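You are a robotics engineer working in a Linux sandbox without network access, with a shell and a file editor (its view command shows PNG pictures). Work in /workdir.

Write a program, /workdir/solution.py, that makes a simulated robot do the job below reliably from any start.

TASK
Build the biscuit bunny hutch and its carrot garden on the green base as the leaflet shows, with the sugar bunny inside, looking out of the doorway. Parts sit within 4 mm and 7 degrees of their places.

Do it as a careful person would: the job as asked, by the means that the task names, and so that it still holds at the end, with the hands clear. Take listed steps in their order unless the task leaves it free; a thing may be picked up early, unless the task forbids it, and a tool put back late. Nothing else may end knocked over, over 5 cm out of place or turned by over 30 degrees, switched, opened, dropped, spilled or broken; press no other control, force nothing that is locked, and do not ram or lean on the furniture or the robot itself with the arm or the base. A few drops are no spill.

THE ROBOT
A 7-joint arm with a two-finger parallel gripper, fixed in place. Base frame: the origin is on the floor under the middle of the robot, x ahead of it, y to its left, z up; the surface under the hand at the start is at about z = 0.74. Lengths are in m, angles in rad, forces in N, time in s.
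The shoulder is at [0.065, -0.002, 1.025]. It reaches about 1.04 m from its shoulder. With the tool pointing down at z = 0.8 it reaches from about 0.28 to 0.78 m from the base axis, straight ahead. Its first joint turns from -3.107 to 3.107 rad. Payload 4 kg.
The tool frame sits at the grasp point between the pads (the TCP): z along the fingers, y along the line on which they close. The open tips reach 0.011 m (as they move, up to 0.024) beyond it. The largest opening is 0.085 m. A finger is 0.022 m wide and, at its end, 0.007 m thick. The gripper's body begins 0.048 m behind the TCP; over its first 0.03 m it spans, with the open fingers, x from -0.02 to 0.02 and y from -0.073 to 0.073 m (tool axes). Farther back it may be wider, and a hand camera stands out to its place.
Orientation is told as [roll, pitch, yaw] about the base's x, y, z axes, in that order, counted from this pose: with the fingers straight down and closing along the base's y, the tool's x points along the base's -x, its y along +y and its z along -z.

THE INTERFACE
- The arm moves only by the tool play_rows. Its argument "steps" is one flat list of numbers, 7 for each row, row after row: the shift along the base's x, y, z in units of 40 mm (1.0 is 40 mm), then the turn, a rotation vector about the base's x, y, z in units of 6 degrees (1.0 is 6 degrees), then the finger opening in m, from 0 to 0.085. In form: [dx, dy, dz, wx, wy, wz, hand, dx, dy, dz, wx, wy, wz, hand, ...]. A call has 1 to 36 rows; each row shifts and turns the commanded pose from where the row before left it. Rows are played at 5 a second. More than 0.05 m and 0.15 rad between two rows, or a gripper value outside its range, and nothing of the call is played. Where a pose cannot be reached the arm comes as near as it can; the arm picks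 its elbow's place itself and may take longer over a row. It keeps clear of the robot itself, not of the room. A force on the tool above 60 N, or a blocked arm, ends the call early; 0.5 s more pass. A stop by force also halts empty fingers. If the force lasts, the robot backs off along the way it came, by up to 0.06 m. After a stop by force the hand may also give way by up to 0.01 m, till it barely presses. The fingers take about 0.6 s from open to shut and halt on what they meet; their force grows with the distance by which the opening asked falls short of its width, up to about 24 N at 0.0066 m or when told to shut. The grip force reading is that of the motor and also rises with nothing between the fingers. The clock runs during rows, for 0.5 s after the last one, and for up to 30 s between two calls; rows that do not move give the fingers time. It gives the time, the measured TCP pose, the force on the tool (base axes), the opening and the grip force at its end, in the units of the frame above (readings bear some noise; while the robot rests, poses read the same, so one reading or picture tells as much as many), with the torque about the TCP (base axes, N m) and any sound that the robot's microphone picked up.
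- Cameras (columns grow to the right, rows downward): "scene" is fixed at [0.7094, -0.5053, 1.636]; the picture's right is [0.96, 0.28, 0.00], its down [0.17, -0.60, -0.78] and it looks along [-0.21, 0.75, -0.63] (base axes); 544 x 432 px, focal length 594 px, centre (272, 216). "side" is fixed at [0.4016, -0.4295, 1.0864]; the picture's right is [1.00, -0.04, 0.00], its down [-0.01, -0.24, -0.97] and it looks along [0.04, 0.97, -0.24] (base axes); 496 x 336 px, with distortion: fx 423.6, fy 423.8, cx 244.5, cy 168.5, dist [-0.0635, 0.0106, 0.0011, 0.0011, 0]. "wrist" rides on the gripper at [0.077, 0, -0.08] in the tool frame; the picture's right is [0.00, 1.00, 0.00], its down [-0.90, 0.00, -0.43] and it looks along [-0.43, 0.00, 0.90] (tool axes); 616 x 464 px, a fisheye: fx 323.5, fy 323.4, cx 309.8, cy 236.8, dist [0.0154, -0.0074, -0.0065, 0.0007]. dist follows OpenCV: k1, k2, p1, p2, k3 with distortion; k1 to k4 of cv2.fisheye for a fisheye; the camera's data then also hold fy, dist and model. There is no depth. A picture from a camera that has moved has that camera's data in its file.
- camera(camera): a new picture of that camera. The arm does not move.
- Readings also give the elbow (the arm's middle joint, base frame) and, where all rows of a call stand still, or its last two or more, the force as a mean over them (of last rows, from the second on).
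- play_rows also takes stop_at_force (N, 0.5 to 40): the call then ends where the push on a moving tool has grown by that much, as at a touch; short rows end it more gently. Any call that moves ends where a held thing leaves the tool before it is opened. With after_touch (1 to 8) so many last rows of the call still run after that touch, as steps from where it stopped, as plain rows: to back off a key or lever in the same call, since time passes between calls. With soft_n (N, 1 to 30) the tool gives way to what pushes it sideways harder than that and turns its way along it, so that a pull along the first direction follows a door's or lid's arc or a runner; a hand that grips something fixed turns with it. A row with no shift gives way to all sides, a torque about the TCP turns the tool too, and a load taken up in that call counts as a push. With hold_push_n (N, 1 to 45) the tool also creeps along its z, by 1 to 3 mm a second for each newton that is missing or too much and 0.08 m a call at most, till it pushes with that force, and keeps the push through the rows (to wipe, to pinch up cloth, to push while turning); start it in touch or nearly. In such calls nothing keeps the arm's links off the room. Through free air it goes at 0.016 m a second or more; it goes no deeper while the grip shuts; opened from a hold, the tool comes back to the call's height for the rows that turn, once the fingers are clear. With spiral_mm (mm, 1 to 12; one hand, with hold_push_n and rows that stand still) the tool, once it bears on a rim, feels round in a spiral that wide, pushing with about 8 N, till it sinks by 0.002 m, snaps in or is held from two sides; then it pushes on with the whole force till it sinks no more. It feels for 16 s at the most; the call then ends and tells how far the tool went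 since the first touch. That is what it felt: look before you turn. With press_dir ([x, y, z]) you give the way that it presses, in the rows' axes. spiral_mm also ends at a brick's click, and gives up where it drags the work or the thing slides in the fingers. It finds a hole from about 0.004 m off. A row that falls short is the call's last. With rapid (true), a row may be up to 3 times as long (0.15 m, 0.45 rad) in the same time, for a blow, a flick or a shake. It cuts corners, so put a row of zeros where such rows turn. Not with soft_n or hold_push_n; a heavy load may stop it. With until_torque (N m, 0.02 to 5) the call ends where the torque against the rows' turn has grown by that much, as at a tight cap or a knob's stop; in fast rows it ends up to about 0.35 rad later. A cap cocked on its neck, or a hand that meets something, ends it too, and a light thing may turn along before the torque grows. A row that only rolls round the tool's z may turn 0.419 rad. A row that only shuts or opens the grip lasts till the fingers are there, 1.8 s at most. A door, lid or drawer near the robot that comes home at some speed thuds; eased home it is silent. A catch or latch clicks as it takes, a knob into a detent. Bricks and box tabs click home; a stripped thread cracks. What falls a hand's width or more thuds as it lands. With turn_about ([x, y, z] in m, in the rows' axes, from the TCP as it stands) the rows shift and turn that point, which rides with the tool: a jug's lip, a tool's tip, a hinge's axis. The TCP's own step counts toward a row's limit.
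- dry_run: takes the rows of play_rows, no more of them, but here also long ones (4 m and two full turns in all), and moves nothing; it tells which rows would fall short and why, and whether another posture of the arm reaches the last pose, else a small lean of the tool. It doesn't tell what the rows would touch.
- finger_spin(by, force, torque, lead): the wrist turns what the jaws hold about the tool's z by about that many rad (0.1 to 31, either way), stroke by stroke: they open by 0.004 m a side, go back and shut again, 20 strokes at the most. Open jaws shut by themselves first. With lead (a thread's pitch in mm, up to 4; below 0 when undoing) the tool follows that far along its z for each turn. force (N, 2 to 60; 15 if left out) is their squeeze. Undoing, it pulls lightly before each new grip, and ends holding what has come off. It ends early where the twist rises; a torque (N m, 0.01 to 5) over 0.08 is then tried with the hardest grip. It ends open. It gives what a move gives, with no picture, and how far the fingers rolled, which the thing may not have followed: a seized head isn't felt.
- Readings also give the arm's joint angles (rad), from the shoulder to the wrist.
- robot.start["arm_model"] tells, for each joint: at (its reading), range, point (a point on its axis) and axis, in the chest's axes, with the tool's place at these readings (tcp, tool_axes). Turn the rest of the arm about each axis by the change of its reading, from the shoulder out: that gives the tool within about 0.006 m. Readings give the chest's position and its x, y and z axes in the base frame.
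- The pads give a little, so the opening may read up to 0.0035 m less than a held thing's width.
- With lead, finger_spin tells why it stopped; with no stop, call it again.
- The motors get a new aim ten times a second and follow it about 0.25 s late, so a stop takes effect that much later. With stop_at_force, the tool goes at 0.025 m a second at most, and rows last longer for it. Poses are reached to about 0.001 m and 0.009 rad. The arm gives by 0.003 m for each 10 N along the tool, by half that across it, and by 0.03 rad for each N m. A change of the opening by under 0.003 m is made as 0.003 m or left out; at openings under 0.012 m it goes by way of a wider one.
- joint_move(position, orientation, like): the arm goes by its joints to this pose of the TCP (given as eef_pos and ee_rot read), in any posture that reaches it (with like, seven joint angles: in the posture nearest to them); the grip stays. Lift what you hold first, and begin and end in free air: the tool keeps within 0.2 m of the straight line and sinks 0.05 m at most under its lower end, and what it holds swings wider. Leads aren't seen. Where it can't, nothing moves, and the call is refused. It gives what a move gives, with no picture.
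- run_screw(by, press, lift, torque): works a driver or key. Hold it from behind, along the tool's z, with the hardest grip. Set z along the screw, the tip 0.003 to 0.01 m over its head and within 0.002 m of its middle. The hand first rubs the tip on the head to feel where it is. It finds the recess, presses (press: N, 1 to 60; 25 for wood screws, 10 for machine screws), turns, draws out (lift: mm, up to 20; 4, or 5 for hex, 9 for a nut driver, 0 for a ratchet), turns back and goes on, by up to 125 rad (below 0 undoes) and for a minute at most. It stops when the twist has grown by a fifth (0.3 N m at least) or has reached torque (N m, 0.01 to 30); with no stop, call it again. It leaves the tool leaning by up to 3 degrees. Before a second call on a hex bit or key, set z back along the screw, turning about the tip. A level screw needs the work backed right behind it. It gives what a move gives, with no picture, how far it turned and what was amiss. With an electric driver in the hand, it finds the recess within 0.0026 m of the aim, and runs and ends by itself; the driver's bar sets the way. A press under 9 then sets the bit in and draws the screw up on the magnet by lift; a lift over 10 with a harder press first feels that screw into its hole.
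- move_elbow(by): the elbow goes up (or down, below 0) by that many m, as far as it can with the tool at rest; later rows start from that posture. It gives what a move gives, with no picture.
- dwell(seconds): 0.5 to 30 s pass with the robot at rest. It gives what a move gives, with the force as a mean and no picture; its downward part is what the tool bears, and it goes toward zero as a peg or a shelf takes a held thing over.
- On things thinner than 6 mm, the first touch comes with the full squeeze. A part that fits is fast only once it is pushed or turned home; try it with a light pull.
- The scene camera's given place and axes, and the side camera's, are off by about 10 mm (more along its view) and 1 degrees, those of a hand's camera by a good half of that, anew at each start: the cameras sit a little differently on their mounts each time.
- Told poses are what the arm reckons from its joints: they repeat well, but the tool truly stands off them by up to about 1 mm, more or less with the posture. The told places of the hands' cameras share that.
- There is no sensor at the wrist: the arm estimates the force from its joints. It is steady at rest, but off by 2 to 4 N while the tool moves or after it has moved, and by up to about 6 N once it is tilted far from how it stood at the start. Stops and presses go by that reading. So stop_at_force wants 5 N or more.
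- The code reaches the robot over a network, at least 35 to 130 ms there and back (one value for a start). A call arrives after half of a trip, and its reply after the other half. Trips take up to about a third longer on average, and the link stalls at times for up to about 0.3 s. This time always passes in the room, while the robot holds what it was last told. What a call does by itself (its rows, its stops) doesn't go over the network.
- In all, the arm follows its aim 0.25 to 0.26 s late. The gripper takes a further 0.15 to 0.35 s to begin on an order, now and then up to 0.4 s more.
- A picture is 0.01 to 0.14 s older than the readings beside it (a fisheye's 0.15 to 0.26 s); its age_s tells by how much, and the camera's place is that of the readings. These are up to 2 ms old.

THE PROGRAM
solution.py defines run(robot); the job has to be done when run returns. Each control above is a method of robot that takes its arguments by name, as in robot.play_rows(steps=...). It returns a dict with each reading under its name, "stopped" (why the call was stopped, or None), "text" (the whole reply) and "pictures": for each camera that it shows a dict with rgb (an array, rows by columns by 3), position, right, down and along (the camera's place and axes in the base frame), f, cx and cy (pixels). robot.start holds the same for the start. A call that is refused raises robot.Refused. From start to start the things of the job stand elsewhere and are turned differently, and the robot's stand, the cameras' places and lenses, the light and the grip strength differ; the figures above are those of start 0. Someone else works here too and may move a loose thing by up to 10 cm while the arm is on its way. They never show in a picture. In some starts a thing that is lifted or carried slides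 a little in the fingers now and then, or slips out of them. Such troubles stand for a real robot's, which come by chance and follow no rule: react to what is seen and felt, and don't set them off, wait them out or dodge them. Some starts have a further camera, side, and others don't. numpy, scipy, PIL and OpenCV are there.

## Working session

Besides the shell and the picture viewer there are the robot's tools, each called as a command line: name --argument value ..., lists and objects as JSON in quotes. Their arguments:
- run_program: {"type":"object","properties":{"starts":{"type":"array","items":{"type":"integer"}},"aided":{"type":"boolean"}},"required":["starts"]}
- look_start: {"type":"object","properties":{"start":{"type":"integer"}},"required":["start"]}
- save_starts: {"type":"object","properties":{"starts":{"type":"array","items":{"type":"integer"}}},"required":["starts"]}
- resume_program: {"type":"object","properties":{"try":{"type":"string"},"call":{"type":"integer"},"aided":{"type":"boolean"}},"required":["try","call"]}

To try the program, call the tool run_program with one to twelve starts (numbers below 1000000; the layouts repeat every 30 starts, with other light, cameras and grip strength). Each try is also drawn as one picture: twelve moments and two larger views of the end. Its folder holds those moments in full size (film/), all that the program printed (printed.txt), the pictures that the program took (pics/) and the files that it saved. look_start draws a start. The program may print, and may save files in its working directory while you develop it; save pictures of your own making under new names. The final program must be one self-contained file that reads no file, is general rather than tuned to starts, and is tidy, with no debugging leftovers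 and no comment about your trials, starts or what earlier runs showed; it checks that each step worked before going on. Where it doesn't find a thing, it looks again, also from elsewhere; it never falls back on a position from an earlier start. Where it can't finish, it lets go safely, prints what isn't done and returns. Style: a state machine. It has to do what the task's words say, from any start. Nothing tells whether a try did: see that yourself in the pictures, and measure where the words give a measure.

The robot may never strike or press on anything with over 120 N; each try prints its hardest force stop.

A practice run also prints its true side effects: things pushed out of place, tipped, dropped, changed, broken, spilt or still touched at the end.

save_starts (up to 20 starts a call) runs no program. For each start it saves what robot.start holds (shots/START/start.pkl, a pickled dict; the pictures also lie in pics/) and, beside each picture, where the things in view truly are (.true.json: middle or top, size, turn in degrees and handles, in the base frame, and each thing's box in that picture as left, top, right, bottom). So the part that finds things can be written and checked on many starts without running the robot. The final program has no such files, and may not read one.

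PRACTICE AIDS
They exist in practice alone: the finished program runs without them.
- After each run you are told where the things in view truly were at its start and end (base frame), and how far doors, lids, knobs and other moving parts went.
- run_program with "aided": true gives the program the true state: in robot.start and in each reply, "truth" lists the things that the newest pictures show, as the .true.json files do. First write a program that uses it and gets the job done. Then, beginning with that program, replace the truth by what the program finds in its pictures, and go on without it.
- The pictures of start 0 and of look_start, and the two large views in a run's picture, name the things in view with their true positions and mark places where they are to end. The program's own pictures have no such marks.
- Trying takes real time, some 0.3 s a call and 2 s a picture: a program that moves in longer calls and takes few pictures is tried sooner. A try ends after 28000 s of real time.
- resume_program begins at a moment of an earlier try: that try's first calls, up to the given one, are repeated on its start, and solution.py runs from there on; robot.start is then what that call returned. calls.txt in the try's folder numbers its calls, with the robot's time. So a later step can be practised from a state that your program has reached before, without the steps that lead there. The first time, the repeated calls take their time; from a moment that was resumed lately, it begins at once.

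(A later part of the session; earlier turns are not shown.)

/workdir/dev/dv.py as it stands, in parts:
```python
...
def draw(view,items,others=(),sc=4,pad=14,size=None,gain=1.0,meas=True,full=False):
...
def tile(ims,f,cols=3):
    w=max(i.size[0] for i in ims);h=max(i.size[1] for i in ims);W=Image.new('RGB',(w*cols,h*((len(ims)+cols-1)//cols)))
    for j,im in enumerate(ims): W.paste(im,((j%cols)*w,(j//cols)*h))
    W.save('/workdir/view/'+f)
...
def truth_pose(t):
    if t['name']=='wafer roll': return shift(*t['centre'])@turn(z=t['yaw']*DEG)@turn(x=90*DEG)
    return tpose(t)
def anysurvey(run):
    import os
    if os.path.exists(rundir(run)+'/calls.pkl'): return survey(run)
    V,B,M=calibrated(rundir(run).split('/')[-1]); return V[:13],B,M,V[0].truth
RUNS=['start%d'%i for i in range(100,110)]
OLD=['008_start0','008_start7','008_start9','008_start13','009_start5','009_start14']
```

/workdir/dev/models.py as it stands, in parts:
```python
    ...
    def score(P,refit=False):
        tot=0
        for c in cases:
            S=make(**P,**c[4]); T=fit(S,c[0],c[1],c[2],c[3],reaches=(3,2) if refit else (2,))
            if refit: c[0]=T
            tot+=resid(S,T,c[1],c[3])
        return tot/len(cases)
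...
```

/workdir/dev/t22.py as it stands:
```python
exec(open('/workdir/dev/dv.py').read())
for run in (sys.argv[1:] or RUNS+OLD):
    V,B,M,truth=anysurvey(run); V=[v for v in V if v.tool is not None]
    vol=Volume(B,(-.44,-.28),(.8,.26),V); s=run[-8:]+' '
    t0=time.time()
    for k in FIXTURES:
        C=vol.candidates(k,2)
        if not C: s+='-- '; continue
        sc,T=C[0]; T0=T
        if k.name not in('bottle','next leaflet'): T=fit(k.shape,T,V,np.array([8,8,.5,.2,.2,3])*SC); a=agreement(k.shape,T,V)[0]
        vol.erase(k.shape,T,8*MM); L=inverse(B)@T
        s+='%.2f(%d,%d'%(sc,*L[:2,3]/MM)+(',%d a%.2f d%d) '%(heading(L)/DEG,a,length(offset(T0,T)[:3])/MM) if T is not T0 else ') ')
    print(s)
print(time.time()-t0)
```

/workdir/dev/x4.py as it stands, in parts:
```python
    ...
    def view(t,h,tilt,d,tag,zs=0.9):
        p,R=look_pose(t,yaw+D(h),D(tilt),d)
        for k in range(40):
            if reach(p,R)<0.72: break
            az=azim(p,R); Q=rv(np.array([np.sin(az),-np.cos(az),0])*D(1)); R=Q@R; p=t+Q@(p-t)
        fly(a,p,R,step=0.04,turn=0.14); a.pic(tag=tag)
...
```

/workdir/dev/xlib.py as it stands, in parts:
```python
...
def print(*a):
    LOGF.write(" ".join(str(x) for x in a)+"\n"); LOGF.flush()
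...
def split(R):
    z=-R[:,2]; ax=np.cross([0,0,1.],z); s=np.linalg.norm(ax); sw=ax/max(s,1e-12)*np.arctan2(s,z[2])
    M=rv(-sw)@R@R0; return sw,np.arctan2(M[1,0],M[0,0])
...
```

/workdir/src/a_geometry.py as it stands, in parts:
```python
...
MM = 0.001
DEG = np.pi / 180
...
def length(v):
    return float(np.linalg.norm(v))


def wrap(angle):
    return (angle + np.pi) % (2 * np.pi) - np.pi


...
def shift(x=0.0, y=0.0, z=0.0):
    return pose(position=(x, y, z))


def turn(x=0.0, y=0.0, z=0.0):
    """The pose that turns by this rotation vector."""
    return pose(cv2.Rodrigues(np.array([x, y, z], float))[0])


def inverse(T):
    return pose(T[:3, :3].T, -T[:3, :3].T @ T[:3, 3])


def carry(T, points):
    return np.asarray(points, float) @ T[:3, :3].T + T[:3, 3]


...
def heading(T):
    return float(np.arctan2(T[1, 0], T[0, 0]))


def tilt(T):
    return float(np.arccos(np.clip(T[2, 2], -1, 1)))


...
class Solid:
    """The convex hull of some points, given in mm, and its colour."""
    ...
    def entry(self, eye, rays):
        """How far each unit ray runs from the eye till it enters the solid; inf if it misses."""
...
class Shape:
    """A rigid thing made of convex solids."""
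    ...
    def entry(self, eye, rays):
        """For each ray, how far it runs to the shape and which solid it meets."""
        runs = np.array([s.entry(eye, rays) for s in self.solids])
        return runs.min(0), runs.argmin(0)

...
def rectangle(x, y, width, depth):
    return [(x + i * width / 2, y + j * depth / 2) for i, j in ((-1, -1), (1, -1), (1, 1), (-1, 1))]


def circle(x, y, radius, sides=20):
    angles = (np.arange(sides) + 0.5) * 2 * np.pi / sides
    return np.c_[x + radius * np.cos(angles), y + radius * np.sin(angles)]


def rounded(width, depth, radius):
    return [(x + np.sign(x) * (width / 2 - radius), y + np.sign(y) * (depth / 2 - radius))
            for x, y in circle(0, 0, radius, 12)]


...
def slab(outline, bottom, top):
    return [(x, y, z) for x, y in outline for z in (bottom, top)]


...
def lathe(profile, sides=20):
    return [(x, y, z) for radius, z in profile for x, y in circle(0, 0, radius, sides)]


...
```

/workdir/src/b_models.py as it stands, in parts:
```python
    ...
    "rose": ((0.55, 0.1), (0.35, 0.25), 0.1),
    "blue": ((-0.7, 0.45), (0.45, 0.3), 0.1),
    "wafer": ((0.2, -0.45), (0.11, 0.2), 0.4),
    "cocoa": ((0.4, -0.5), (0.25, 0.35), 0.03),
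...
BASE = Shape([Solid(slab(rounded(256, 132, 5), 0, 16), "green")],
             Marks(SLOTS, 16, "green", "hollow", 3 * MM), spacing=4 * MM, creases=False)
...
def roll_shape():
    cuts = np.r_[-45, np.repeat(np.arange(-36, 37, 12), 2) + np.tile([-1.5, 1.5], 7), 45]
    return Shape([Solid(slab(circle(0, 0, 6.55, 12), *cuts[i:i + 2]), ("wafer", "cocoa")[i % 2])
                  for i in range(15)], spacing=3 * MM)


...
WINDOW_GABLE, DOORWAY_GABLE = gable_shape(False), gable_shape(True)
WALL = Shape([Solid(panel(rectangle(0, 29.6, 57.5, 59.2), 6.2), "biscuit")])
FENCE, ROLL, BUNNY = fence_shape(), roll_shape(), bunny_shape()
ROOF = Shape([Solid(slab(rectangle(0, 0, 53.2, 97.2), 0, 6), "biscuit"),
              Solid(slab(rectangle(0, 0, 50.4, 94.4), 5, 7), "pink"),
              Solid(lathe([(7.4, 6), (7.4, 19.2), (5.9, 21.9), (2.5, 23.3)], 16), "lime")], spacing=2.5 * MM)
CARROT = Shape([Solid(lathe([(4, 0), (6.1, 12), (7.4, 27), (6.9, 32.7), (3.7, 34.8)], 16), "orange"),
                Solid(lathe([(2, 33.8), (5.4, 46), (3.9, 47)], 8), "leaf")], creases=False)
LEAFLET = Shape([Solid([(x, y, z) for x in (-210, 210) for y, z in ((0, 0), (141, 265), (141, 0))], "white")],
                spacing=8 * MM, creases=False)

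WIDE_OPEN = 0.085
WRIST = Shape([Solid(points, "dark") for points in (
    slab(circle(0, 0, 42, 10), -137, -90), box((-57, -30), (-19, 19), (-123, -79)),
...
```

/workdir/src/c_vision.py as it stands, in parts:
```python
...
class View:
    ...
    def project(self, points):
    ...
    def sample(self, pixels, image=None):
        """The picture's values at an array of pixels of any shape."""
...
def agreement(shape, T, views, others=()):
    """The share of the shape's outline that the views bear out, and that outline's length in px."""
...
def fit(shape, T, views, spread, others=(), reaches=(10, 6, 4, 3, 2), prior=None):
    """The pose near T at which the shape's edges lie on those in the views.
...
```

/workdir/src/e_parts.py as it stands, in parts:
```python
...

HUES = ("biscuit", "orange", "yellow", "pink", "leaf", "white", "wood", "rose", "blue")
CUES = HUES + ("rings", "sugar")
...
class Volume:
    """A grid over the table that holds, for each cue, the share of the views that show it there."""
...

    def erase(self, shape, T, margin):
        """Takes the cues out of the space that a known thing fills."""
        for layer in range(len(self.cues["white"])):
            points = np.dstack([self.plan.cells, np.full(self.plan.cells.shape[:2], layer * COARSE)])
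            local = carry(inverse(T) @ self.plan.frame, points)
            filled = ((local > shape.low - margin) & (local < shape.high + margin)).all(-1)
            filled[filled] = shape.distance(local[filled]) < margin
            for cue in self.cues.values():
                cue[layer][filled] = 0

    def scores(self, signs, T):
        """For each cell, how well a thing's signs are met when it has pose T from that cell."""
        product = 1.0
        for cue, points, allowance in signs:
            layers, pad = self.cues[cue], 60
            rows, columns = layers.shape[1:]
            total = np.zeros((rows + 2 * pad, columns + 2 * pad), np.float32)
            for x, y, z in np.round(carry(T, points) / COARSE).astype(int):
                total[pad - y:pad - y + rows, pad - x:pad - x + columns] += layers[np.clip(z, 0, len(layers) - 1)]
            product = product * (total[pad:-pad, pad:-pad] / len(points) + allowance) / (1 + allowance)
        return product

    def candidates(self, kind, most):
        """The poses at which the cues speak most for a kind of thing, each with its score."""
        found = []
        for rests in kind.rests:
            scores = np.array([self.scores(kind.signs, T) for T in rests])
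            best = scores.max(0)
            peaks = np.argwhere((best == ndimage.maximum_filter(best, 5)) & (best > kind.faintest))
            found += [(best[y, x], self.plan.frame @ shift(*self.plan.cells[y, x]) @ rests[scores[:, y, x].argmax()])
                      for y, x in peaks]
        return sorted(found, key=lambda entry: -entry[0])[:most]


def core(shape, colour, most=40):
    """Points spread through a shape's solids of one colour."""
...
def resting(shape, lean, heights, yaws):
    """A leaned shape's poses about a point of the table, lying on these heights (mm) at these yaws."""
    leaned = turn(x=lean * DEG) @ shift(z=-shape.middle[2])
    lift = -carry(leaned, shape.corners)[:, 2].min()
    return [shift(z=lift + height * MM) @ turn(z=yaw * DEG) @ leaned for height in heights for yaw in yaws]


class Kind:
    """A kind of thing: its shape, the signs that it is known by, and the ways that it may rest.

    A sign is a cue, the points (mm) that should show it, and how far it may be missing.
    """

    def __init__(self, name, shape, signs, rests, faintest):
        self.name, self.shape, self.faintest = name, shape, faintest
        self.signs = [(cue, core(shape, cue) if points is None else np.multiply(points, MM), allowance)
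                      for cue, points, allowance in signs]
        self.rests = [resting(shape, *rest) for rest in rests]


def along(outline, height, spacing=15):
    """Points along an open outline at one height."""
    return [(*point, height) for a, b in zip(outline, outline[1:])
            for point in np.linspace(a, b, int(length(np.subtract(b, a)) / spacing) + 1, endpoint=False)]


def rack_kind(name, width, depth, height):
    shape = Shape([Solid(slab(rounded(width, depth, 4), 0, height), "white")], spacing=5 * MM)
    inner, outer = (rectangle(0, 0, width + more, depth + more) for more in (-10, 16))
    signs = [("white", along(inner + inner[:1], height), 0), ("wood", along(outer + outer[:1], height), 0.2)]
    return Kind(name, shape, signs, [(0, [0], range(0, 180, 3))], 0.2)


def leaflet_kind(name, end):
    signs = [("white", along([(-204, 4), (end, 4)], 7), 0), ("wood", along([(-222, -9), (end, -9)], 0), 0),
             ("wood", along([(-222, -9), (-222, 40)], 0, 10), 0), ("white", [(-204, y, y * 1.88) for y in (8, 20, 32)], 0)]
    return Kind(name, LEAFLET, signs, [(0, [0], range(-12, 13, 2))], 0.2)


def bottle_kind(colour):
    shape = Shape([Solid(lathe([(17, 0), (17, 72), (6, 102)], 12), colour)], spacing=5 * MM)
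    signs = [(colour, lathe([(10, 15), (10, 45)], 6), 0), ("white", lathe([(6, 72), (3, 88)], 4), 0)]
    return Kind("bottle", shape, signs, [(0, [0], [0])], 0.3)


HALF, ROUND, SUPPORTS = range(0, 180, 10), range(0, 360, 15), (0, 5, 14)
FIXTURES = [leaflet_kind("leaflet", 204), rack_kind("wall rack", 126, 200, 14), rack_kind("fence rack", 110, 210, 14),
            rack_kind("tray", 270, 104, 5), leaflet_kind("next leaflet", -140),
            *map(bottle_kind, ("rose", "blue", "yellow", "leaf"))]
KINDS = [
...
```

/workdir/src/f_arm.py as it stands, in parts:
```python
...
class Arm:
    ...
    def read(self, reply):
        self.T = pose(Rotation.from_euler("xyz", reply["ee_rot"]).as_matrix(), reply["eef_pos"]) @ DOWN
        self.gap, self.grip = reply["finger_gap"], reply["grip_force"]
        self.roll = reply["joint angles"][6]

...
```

View /workdir/view/a.png

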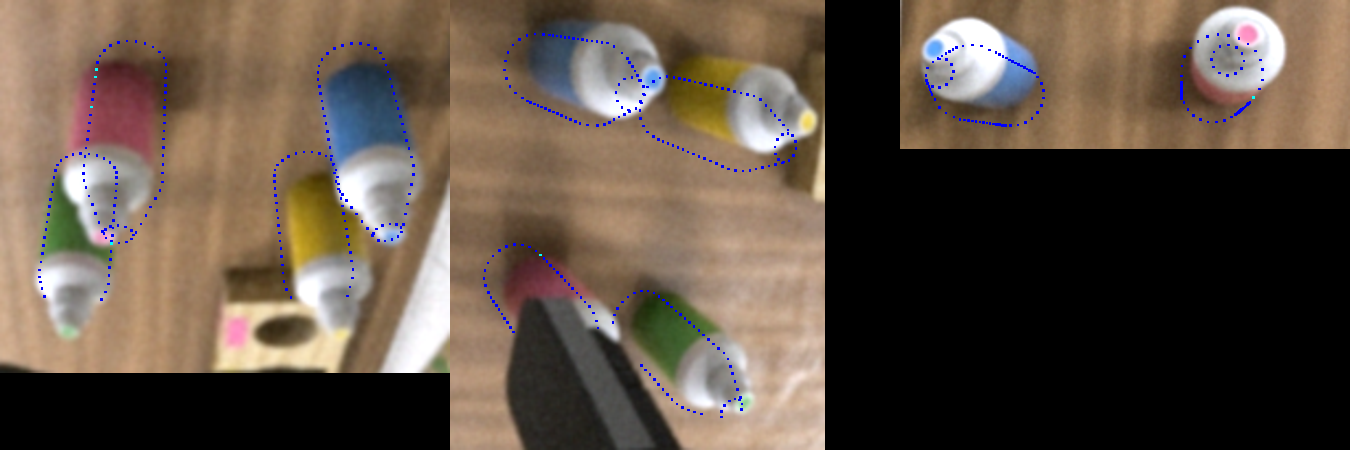

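```bash
cd /workdir && python - <<'E'
s=open('src/e_parts.py').read()
a=s.index('def bottle_kind'); b=s.index('HALF, ROUND')
s=s[:a]+s[b:]
s=s.replace('''            *map(bottle_kind, ("rose", "blue", "yellow", "leaf"))]''','''            *[Kind("bottle", BOTTLE, [("white", lathe([(13, 68), (0, 88)], 8), 0), ("wood", lathe([(26, 72)], 12), 0)],
                   [(0, [0], [0])], 0.2)] * 4]''').replace('"wood", "rose", "blue")','"wood")')
open('src/e_parts.py','w').write(s)
s=open('src/b_models.py').read()
s=s.replace('''    "blue": ((-0.7, 0.45), (0.45, 0.3), 0.1),
''','').replace('''
WIDE_OPEN =''','''BOTTLE = Shape([Solid(lathe([(17, 0), (17, 62)], 12), "dark"), Solid(lathe([(17, 62), (17, 72), (4, 102)], 12), "white")],
               spacing=5 * MM, creases=False)

WIDE_OPEN =''')
open('src/b_models.py','w').write(s)
E
sed -i "s/if k.name not in('bottle','next leaflet')/if k.name not in('next leaflet',)/; s/s+='%.2f(%d,%d'%/if k.name=='bottle': s+='%.2f(%d,%d'%/" dev/t22.py; python dev/t22.py
```

```text
start100 0.38(423,49,0 a0.25 d3) 0.37(503,42,0 a0.28 d7) 0.35(429,-69,0 a0.26 d2) 0.29(208,118,0 a0.04 d4) 
start101 0.32(460,56,0 a0.27 d4) 0.30(145,-97,0 a0.08 d2) 0.27(-143,70,0 a0.10 d4) 0.27(-99,-92,0 a0.07 d3) 
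start102 0.30(464,26,0 a0.31 d4) 0.27(-263,-138,0 a0.09 d2) 0.26(144,-105,0 a0.10 d1) 0.25(-165,70,0 a0.10 d2) 
start103 0.35(443,26,0 a0.27 d3) 0.28(262,81,0 a0.16 d6) 0.27(444,-92,0 a0.27 d9) 0.26(446,73,0 a0.10 d5) 
start104 0.39(443,26,0 a0.30 d4) 0.33(445,-93,0 a0.29 d5) 0.30(522,15,0 a0.32 d7) 0.27(-178,69,0 a0.08 d3) 
start105 0.40(453,39,0 a0.26 d6) 0.38(455,-79,0 a0.29 d5) 0.28(-167,66,0 a0.11 d4) 0.28(458,102,0 a0.13 d5) 
start106 0.39(442,33,0 a0.27 d3) 0.31(446,-85,0 a0.28 d6) 0.28(225,99,0 a0.09 d7) 0.28(448,99,0 a0.14 d3) 
start107 0.34(443,26,0 a0.29 d4) 0.29(523,16,0 a0.29 d5) 0.29(-123,-109,0 a0.09 d6) 0.28(442,-93,0 a0.27 d5) 
start108 0.38(449,15,0 a0.27 d5) 0.34(447,-104,0 a0.28 d5) 0.30(-135,74,0 a0.10 d1) 0.29(-74,84,0 a0.15 d8) 
start109 0.37(443,26,0 a0.29 d3) 0.32(442,-94,0 a0.27 d4) 0.26(-208,65,0 a0.07 d1) 0.26(475,70,0 a0.11 d4) 
8_start0 0.35(442,26,0 a0.30 d3) 0.31(522,16,0 a0.32 d1) 0.29(443,-92,0 a0.27 d9) 0.27(-257,-77,0 a0.09 d3) 
8_start7 -- 0.30(466,38,0 a0.33 d6) 0.30(-285,-192,0 a0.08 d8) 0.29(134,-103,0 a0.06 d4) 0.28(542,29,0 a0.32 d3) 
8_start9 0.37(447,21,0 a0.31 d7) 0.32(448,-97,0 a0.28 d5) 0.32(-301,-122,0 a0.12 d5) 0.28(-305,-212,0 a0.09 d9) 
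_start13 0.34(442,25,0 a0.29 d6) 0.31(443,-93,0 a0.26 d3) 0.28(455,68,0 a0.10 d3) 0.27(-160,-111,0 a0.13 d7) 
9_start5 0.29(462,42,0 a0.30 d6) 0.29(463,-76,0 a0.28 d8) 0.27(541,32,0 a0.30 d9) 0.27(-291,-193,0 a0.09 d3) 
_start14 0.36(443,25,0 a0.29 d7) 0.35(443,-93,0 a0.28 d4) 0.28(460,72,0 a0.13 d5) 0.25(117,-102,0 a0.10 d6) 
1.2600150108337402
```

```bash
cd /workdir && python - <<'E'
s=open('src/e_parts.py').read()
a=s.index('    def erase('); b=s.index('    def scores(')
s=s[:a]+s[b:]
s=s.replace('def candidates(self, kind, most):','def candidates(self, kind):').replace('"""The poses at which the cues speak most for a kind of thing, each with its score."""','"""The poses at which the cues speak for a kind of thing, the likeliest first."""').replace('return sorted(found, key=lambda entry: -entry[0])[:most]','return [T for _, T in sorted(found, key=lambda entry: -entry[0])]')
s=s[:s.index('class Kind:')]+'''class Kind:
    """A kind of thing and how it is recognised.

    signs: cues, each with the points (mm) that should show it and how far it may be missing
    rests: leans (degrees), each with the heights and yaws at which the thing may lie so
    play: how far (mm, degrees) the thing may be off such a rest, along and about its own axes
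    faintest, least: the lowest score of its signs, and the lowest agreement of its outline
    lookalikes: poses in its own frame that an outline's fit may mistake for the true one
    """

    def __init__(self, name, shape, signs, rests, play, faintest=0.2, least=0.2, lookalikes=()):
        self.name, self.shape, self.faintest, self.least, self.lookalikes = name, shape, faintest, least, lookalikes
        self.signs = [(cue, core(shape, cue) if points is None else np.multiply(points, MM), allowance)
                      for cue, points, allowance in signs]
        self.rests = [resting(shape, *rest) for rest in rests]
        self.play = np.multiply(play, MM_DEG)

    def refine(self, T, views, others, reaches=(8, 5, 3, 2)):
        """The best fitting pose near T, and the agreement of the views with it."""
        views = views_of(carry(T, self.shape.middle), views)
        play = self.play if tilt(T) < 5 * DEG else np.maximum(self.play, 4 * MM_DEG * (1, 1, 1, 3, 3, 3))
        T = fit(self.shape, T, views, play, others, reaches)
        if self.lookalikes:
            T = max([T] + [T @ other for other in self.lookalikes], key=lambda P: agreement(self.shape, P, views, others))
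            T = fit(self.shape, T, views, play, others, (3, 2, 2))
        return T, agreement(self.shape, T, views, others)[0]


def views_of(point, views, most=7):
    """The nearest of the views that show a point."""
    views = [view for view in views if view.sample(view.project(point[None]), view.unblocked)[0] > 0.5]
    return sorted(views, key=lambda view: length(view.eye - point))[:most]


def lies_within(point, things):
    """Whether a point is in the box around one of the things."""
    return any((np.abs(carry(inverse(T), point) - shape.middle) < (shape.high - shape.low) / 2 + 4 * MM).all()
               for shape, T in things)


def recognise(volume, kind, count, views, known):
    """The poses of up to so many things of a kind, apart from the things known."""
    free = [T for T in volume.candidates(kind) if not lies_within(carry(T, kind.shape.middle), known)]
    fits = [kind.refine(T, views, known) for T in free[:3 * count + kind.spare]]
    found = []
    for T, share in sorted(fits, key=lambda entry: -entry[1]):
        if share > kind.least and not lies_within(carry(T, kind.shape.middle), known + found):
            found.append((kind.shape, T))
    recognise.log = sorted([(round(s, 2), T) for T, s in fits], key=lambda e: -e[0])
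    return [T for _, T in found[:count]]


def along(outline, height, spacing=15):
    """Points along an open outline at one height."""
    return [(*point, height) for a, b in zip(outline, outline[1:])
            for point in np.linspace(a, b, int(length(np.subtract(b, a)) / spacing) + 1, endpoint=False)]


HALF, ROUND, SUPPORTS = range(0, 180, 10), range(0, 360, 15), (0, 5, 14)
LEVEL, SLOTTED = (8, 8, 0.5, 0.2, 0.2, 3), (6, 6, 1, 8, 1, 8)


def rack_kind(name, width, depth, height):
    shape = Shape([Solid(slab(rounded(width, depth, 4), 0, height), "white")], spacing=5 * MM)
    inner, outer = (rectangle(0, 0, width + more, depth + more) for more in (-10, 16))
    signs = [("white", along(inner + inner[:1], height), 0), ("wood", along(outer + outer[:1], height), 0.2)]
    return Kind(name, shape, signs, [(0, [0], range(0, 180, 3))], LEVEL)


def leaflet_kind(name, end):
    signs = [("white", along([(-204, 4), (end, 4)], 7), 0), ("white", [(-204, y, y * 1.88) for y in (8, 20, 32)], 0),
             ("wood", along([(-222, -9), (end, -9)], 0), 0), ("wood", along([(-222, -9), (-222, 40)], 0, 10), 0)]
    return Kind(name, LEAFLET, signs, [(0, [0], range(-12, 13, 2))], LEVEL)


FIXTURES = [(leaflet_kind("leaflet", 204), 1), (rack_kind("wall rack", 126, 200, 14), 1),
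            (rack_kind("fence rack", 110, 210, 14), 1), (rack_kind("tray", 270, 104, 5), 1),
            (leaflet_kind("next leaflet", -140), 1),
            (Kind("bottle", BOTTLE, [("sugar", lathe([(12, 68), (0, 88)], 8), 0), ("wood", lathe([(26, 72)], 12), 0.3)],
                  [(0, [0], [0])], LEVEL), 4)]
KINDS = [
    (Kind("doorway gable", DOORWAY_GABLE, [("biscuit", None, 0)], [(0, [4], HALF)], SLOTTED, 0.3), 1),
    (Kind("window gable", WINDOW_GABLE, [("biscuit", None, 0)], [(0, [4], HALF)], SLOTTED, 0.3), 1),
    (Kind("biscuit wall", WALL, [("biscuit", None, 0)], [(0, [4], HALF)], SLOTTED, 0.3), 2),
    (Kind("sugar fence", FENCE, [("yellow", None, 0)], [(0, [4], HALF)], SLOTTED, 0.3), 3),
    (Kind("biscuit roof", ROOF, [("pink", None, 0), ("leaf", [(0, 0, 15)], 0.5)], [(0, SUPPORTS, HALF)], (6, 6, 5, 8, 8, 8)), 2),
    (Kind("wafer roll", ROLL, [("rings", [(0, 0, z) for z in range(-40, 41, 5)], 0)],
         [(90, SUPPORTS, range(0, 180, 6))], (6, 6, 6, 8, 8, 0.1), 0.15, lookalikes=[shift(z=-12 * MM), shift(z=12 * MM)]), 1),
    (Kind("marzipan carrot", CARROT, [("orange", None, 0), ("leaf", [(0, 0, 42)], 0.5)],
         [(0, SUPPORTS, [0]), (88, SUPPORTS, ROUND), (60, [0], ROUND)], (5, 5, 3, 1, 1, 0.1), 0.1), 4),
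    (Kind("sugar bunny", BUNNY, [("sugar", core(BUNNY, "white") / MM, 0)],
         [(0, SUPPORTS, [0]), (90, SUPPORTS, ROUND), (65, [0], ROUND)], (6, 6, 3, 1, 1, 15), 0.3,
         lookalikes=[turn(z=yaw * DEG) for yaw in range(30, 360, 30)]), 1),
]
Kind.spare = 4
'''
open('src/e_parts.py','w').write(s)
s=open('src/a_geometry.py').read()
s=s.replace('UP = np','MM_DEG = np.array([MM, MM, MM, DEG, DEG, DEG])\nUP = np')
open('src/a_geometry.py','w').write(s)
E
cat > dev/t24.py <<'E'
exec(open('/workdir/dev/dv.py').read())
for run in (sys.argv[1:] or RUNS+OLD):
    V,B,M,truth=anysurvey(run); V=[v for v in V if v.tool is not None]
    t0=time.time(); vol=Volume(B,(-.44,-.28),(.8,.26),V); s=run[-8:]+' '; known=[(BASE,B)]
    for k,n in FIXTURES+KINDS:
        t1=time.time(); F=recognise(vol,k,n,V,known); known+=[(k.shape,T) for T in F]
        ts=[t for t in truth if t['name']==k.name]
        if not ts: s+='%d'%len(F); continue
        s+=' '+k.name.split()[-1][:3]
        for t in ts:
            d=[length(carry(T,k.shape.middle)-t['centre']) for T in F]
            if not d or min(d)>.01: s+=' MISS'; continue
            T=F[np.argmin(d)]; a=[a for a,P in recognise.log if P is T][0]
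            s+=' %d:%.0f'%(a*100,min(d)/MM)
            if k.shape is BUNNY: s+='y%d t%d'%(wrap(heading(T)-t['yaw']*DEG)/DEG,tilt(T)/DEG-t['tilt'])
        f=[a for a,T in recognise.log if min(length(carry(T,k.shape.middle)-t['centre']) for t in ts)>.025]
        if f: s+=' f%d'%(f[0]*100)
    print(s,'%.0fs'%(time.time()-t0),flush=True)
E
python dev/t24.py
```

```text
start100 111104 gab 45:1 f41 gab 46:1 f20 wal 43:1 45:1 f6 fen 54:2 60:2 61:2 roo 22:2 24:1 f9 rol 39:2 f34 car 36:2 46:4 54:3 46:3 bun 40:4y0 t0 f31 10s
start101 111112 gab 49:2 f47 gab 54:2 f12 wal 49:2 49:2 f16 fen 55:2 56:1 60:1 roo 31:2 28:1 rol 47:2 f25 car 55:2 65:1 48:3 52:2 bun MISS f28 11s
start102 111101 gab 50:1 f49 gab 52:2 f23 wal 53:2 56:2 fen 60:1 61:1 66:1 roo 34:1 32:1 f8 rol 45:1 f23 car 45:1 65:1 60:2 56:1 bun MISS f27 11s
start103 111102 gab 42:1 f41 gab 45:1 f21 wal 43:1 48:2 f31 fen 56:1 60:2 62:1 roo 30:1 25:2 rol MISS f18 car 33:1 49:1 42:2 43:2 bun MISS f25 10s
start104 111114 gab 52:2 f48 gab 52:1 f23 wal 52:1 53:0 fen 60:1 60:1 64:1 roo 35:1 26:1 rol 44:1 f25 car 59:3 67:2 55:2 50:3 bun MISS f30 10s
start105 111112 gab 57:1 f51 gab 56:1 f22 wal 56:1 56:1 f16 fen 57:1 60:1 61:1 roo 31:1 31:1 f12 rol 34:4 f32 car 56:2 62:1 47:2 66:1 bun MISS f35 10s
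start106 111102 gab 54:1 f48 gab 52:2 f18 wal 51:2 48:2 f3 fen 60:1 62:1 65:1 roo 26:1 27:1 f10 rol 43:2 f28 car 61:2 51:1 62:1 53:1 bun MISS f35 10s
start107 111103 gab 46:2 f43 gab 47:2 f22 wal 46:2 50:1 fen 52:2 53:2 55:2 roo 37:2 MISS rol MISS f12 car 48:2 40:2 42:2 59:0 bun 57:3y2 t0 f17 8s
start108 111112 gab 60:1 f47 gab 52:1 f19 wal 47:1 52:1 f5 fen 59:1 62:1 62:1 roo 27:1 30:0 f11 rol 46:2 f25 car 55:2 62:3 65:1 48:1 bun MISS f28 10s
start109 111112 gab 49:2 f46 gab 49:1 f13 wal 47:1 46:1 fen 59:1 60:1 63:1 roo 26:1 27:0 f11 rol 51:1 f16 car 47:2 63:2 54:1 55:3 bun MISS f27 10s
8_start0 111114 gab 43:1 f41 gab 46:1 f18 wal 51:1 52:1 f6 fen 60:1 59:1 62:2 roo 24:1 21:1 f5 rol 37:3 f20 car 42:3 MISS 42:3 57:2 bun 48:3y-3 t0 f27 11s
8_start7 111113 gab 50:2 f45 gab 51:2 f17 wal 52:2 55:2 f24 fen 62:2 61:2 65:1 roo 27:2 27:2 f9 rol 45:1 f22 car 45:2 51:1 48:1 49:1 bun 56:2y29 t-1 f17 12s
8_start9 111102 gab 52:1 f50 gab 54:1 f14 wal 52:1 52:1 fen 57:1 59:1 62:1 roo 28:1 36:1 rol 47:1 f21 car 53:2 63:1 55:2 66:2 bun 32:1y0 t1 f30 10s
_start13 111102 gab 51:1 f45 gab 50:1 f18 wal 56:1 54:0 f6 fen 60:2 60:2 61:1 roo 34:1 27:1 rol 56:2 f9 car 36:3 56:3 51:3 57:3 bun MISS f28 10s
9_start5 111114 gab 48:1 f45 gab 49:1 f19 wal 45:1 48:1 fen 60:2 46:5 47:4 roo 24:1 24:1 f4 rol 42:1 f24 car 53:2 56:3 MISS 49:2 bun MISS f28 11s
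_start14 111102 gab MISS f55 gab MISS f53 wal 48:1 50:0 fen 59:2 57:1 60:1 roo 32:1 26:1 rol 48:1 f24 car 56:3 53:2 54:2 53:3 bun MISS f34 10s
```

```bash
cd /workdir && cat > dev/t25.py <<'E'
exec(open('/workdir/dev/dv.py').read())
ims=[]; KD={k.name:k for k,_ in KINDS}
for run,name,j in [('start107','biscuit roof',1),('start107','wafer roll',0),('start103','wafer roll',0),('start104','window gable',0),('start104','doorway gable',0)]:
    V,B,M,truth=anysurvey(run); V=[v for v in V if v.tool is not None]; k=KD[name]
    t=[t for t in truth if t['name']==name][j]; T,a=k.refine(truth_pose(t),V,[]); print(name,t['tilt'],a,(carry(T,k.shape.middle)-t['centre'])/MM)
    ims+=[draw(v,[(k.shape,T)],size=300,pad=6) for v in views_of(carry(T,k.shape.middle),V)[:5]]
tile(ims,'a.png',5)
E
python dev/t25.py
```

```text
biscuit roof 0 0.19861214191508472 [-0.18  1.3   0.93]
wafer roll 0 0.3693763297668316 [-0.19  1.02  1.51]
wafer roll 0 0.5230755796437117 [ 0.35  0.31 -0.82]
window gable 0 0.4883689469948578 [1.01 0.58 0.49]
doorway gable 0 0.4848929198132743 [1.51 0.92 0.66]
```

View /workdir/view/a.png

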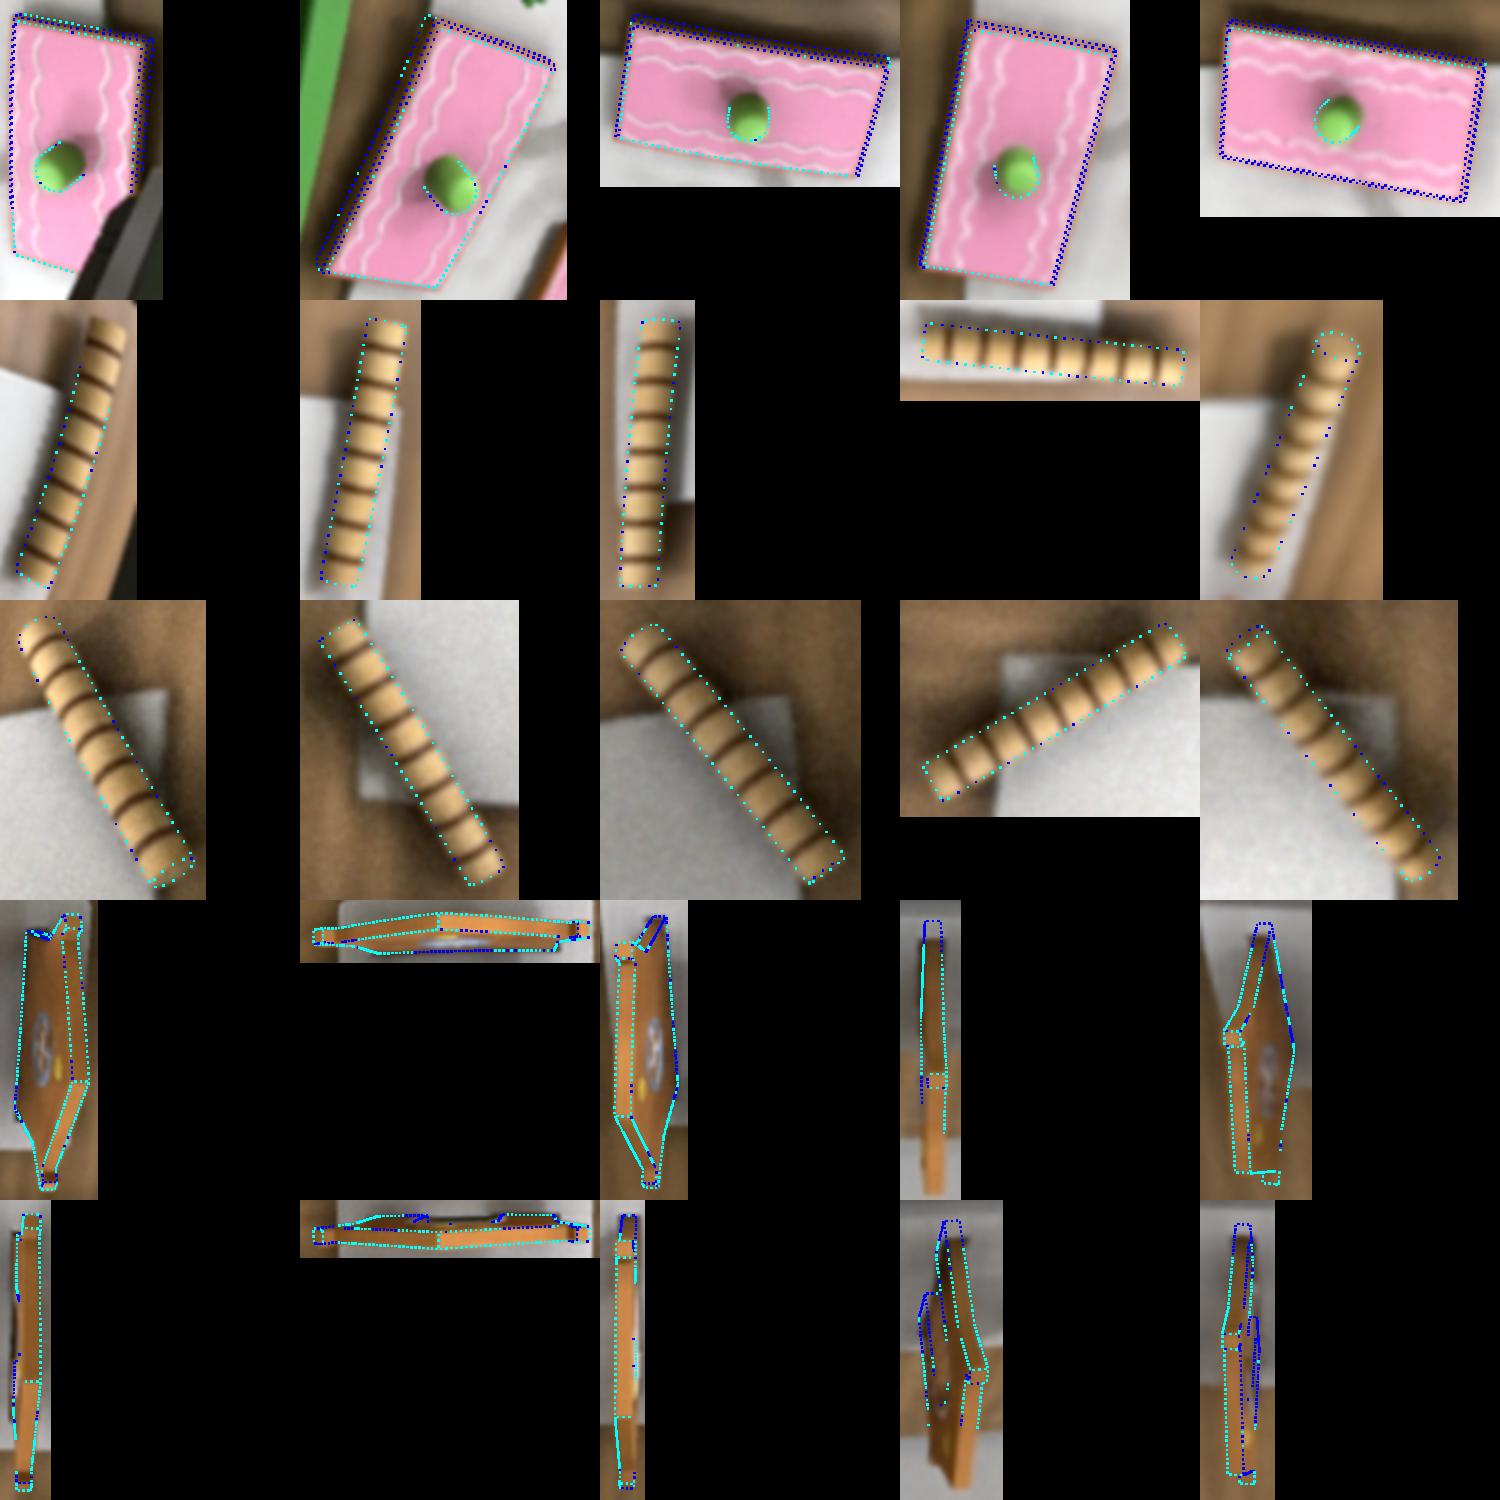

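```bash
cd /workdir && python - <<'E'
s=open('src/e_parts.py').read()
s=s.replace('''    return any((np.abs(carry(inverse(T), point) - shape.middle) < (shape.high - shape.low) / 2 + 4 * MM).all()
               for shape, T in things)''','''    margin = np.array([4, 4, 0]) * MM
    return any((np.abs(carry(inverse(T), point) - shape.middle) < (shape.high - shape.low) / 2 + margin).all()
               for shape, T in things)''')
open('src/e_parts.py','w').write(s)
s=open('src/b_models.py').read()
s=s.replace("circle(0, 0, 6.55, 12), *cuts[i:i + 2])","circle(0, 0, 6.5 + i % 2 / 10, 12), *cuts[i:i + 2])")
open('src/b_models.py','w').write(s)
E
cat > dev/t26.py <<'E'
exec(open('/workdir/dev/dv.py').read())
KD={k.name:k for k,_ in KINDS}
for run in sys.argv[2:]:
    V,B,M,truth=anysurvey(run); V=[v for v in V if v.tool is not None]
    vol=Volume(B,(-.44,-.28),(.8,.26),V); known=[(BASE,B)]
    for k,n in FIXTURES: known+=[(k.shape,T) for T in recognise(vol,k,n,V,known)]
    k=KD[sys.argv[1]]; free=[T for T in vol.candidates(k) if not lies_within(carry(T,k.shape.middle),known)]
    print(run,[(carry(inverse(B),t['centre'])/MM).round().tolist() for t in truth if t['name']==k.name])
    print(' '.join('(%d,%d,%d t%d a%d)'%(*carry(inverse(B)@T,k.shape.middle)/MM,tilt(T)/DEG,100*k.refine(T,V,known)[1]) for T in free[:18]))
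E
python dev/t26.py 'sugar bunny' start101 start103 start109; python dev/t26.py 'marzipan carrot' 008_start0 009_start5
```

```text
start101 [[370.0, -85.0, 25.0]]
(223,4,22 t65 a25) (212,4,25 t0 a16) (200,4,22 t64 a17) (215,40,22 t65 a24) (192,44,18 t89 a25) (204,40,25 t0 a16) (188,43,22 t64 a22) (368,-87,25 t0 a45) (360,-88,22 t64 a32) (384,-92,13 t90 a33) (379,-87,22 t65 a31) (364,-80,13 t89 a28) (272,-99,30 t0 a7) (220,-119,22 t65 a8) (260,-100,22 t64 a4) (283,-100,22 t65 a5) (268,-51,30 t0 a8) (256,-51,22 t64 a7)
start103 [[174.0, -195.0, 27.0]]
(211,-15,22 t64 a24) (200,-15,30 t0 a17) (196,-15,22 t65 a19) (211,24,22 t64 a25) (204,24,25 t0 a17) (192,24,22 t65 a19) (188,28,18 t89 a20) (484,132,27 t89 a14) (472,104,27 t90 a15) (480,116,39 t0 a20) (476,112,22 t65 a16) (488,139,22 t64 a14) (256,-75,30 t0 a5) (204,-71,25 t0 a7) (176,-195,25 t0 a41) (192,-71,22 t65 a9) (256,-119,30 t0 a7) (271,-75,22 t64 a5)
start109 [[72.0, -138.0, 30.0]]
(80,-131,39 t0 a17) (211,-15,22 t65 a25) (79,-139,22 t65 a11) (64,-128,18 t89 a14) (76,-123,27 t89 a14) (215,24,22 t65 a27) (76,-143,18 t90 a12) (64,-128,22 t64 a12) (200,-15,30 t0 a17) (192,-15,22 t64 a16) (200,24,25 t0 a18) (196,24,22 t64 a20) (484,132,27 t89 a15) (256,-75,30 t0 a4) (480,116,39 t0 a16) (204,-71,25 t0 a9) (476,112,22 t65 a15) (500,144,22 t65 a21)
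008_start0 [[155.0, -24.0, 22.0], [313.0, 109.0, 22.0], [67.0, -130.0, 27.0], [322.0, -128.0, 22.0]]
(324,-127,23 t0 a58) (68,-131,28 t0 a41) (156,-23,23 t0 a41) (148,-23,12 t87 a14) (324,-127,21 t88 a25) (156,-23,15 t60 a17) (324,-127,15 t60 a26) (64,-131,21 t88 a8) (68,-131,15 t60 a7)
009_start5 [[351.0, -127.0, 23.0], [335.0, 68.0, 23.0], [286.0, 172.0, 22.0], [151.0, -217.0, 23.0]]
(332,68,28 t0 a57) (348,-123,28 t0 a52) (152,-215,23 t0 a49) (340,72,21 t87 a21) (336,72,15 t59 a22) (152,-215,21 t88 a17) (356,-127,21 t88 a20) (356,-127,15 t60 a23) (152,-215,15 t60 a19)
```

```bash
cd /workdir && cat > dev/t27.py <<'E'
exec(open('/workdir/dev/dv.py').read())
for run in sys.argv[1:] or RUNS+OLD:
    V,B,M,truth=anysurvey(run); V=[v for v in V if v.tool is not None]
    vol=Volume(B,(-.44,-.28),(.8,.26),V); known=[(BASE,B)]; s=run[-8:]
    for k,n in FIXTURES:
        known+=[(k.shape,T) for T in recognise(vol,k,n,V,known)]
        if k.name in('next leaflet','bottle'): s+=' '+k.name[:3]+' '.join('(%d,%d a%d)'%(*carry(inverse(B),T[:3,3])[:2]/MM,100*a) for a,T in recognise.log[:5 if n>1 else 2])
    print(s)
E
python dev/t27.py start100 start101 start102 start103 start106 008_start0 009_start5
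```

```text
start100 nex(220,101 a19) (656,96 a0) bot(509,-87 a33) (503,41 a32) (429,-69 a25) (423,49 a23) (489,34 a20)
start101 nex(299,110 a41) (309,125 a8) bot(460,56 a27) (468,-62 a27) (461,-62 a21) (475,101 a11) (459,102 a10)
start102 nex(708,100 a0) (708,120 a0) bot(464,26 a31) (454,-89 a19) (147,-105 a13) (473,98 a12) (454,80 a11)
start103 nex(-91,-130 a14) (-90,-118 a7) bot(444,-93 a28) (443,26 a27) (450,91 a15) (259,89 a11) (468,72 a11)
start106 nex(676,80 a0) (676,92 a0) bot(445,-85 a28) (442,33 a27) (454,114 a14) (468,87 a13) (456,101 a11)
8_start0 nex(263,100 a32) (259,101 a25) bot(522,-113 a34) (522,15 a31) (442,25 a28) (443,-92 a26) (449,89 a14)
9_start5 nex(284,116 a24) (275,136 a1) bot(542,-96 a32) (542,32 a30) (463,-76 a28) (462,42 a28) (458,-77 a23)
```

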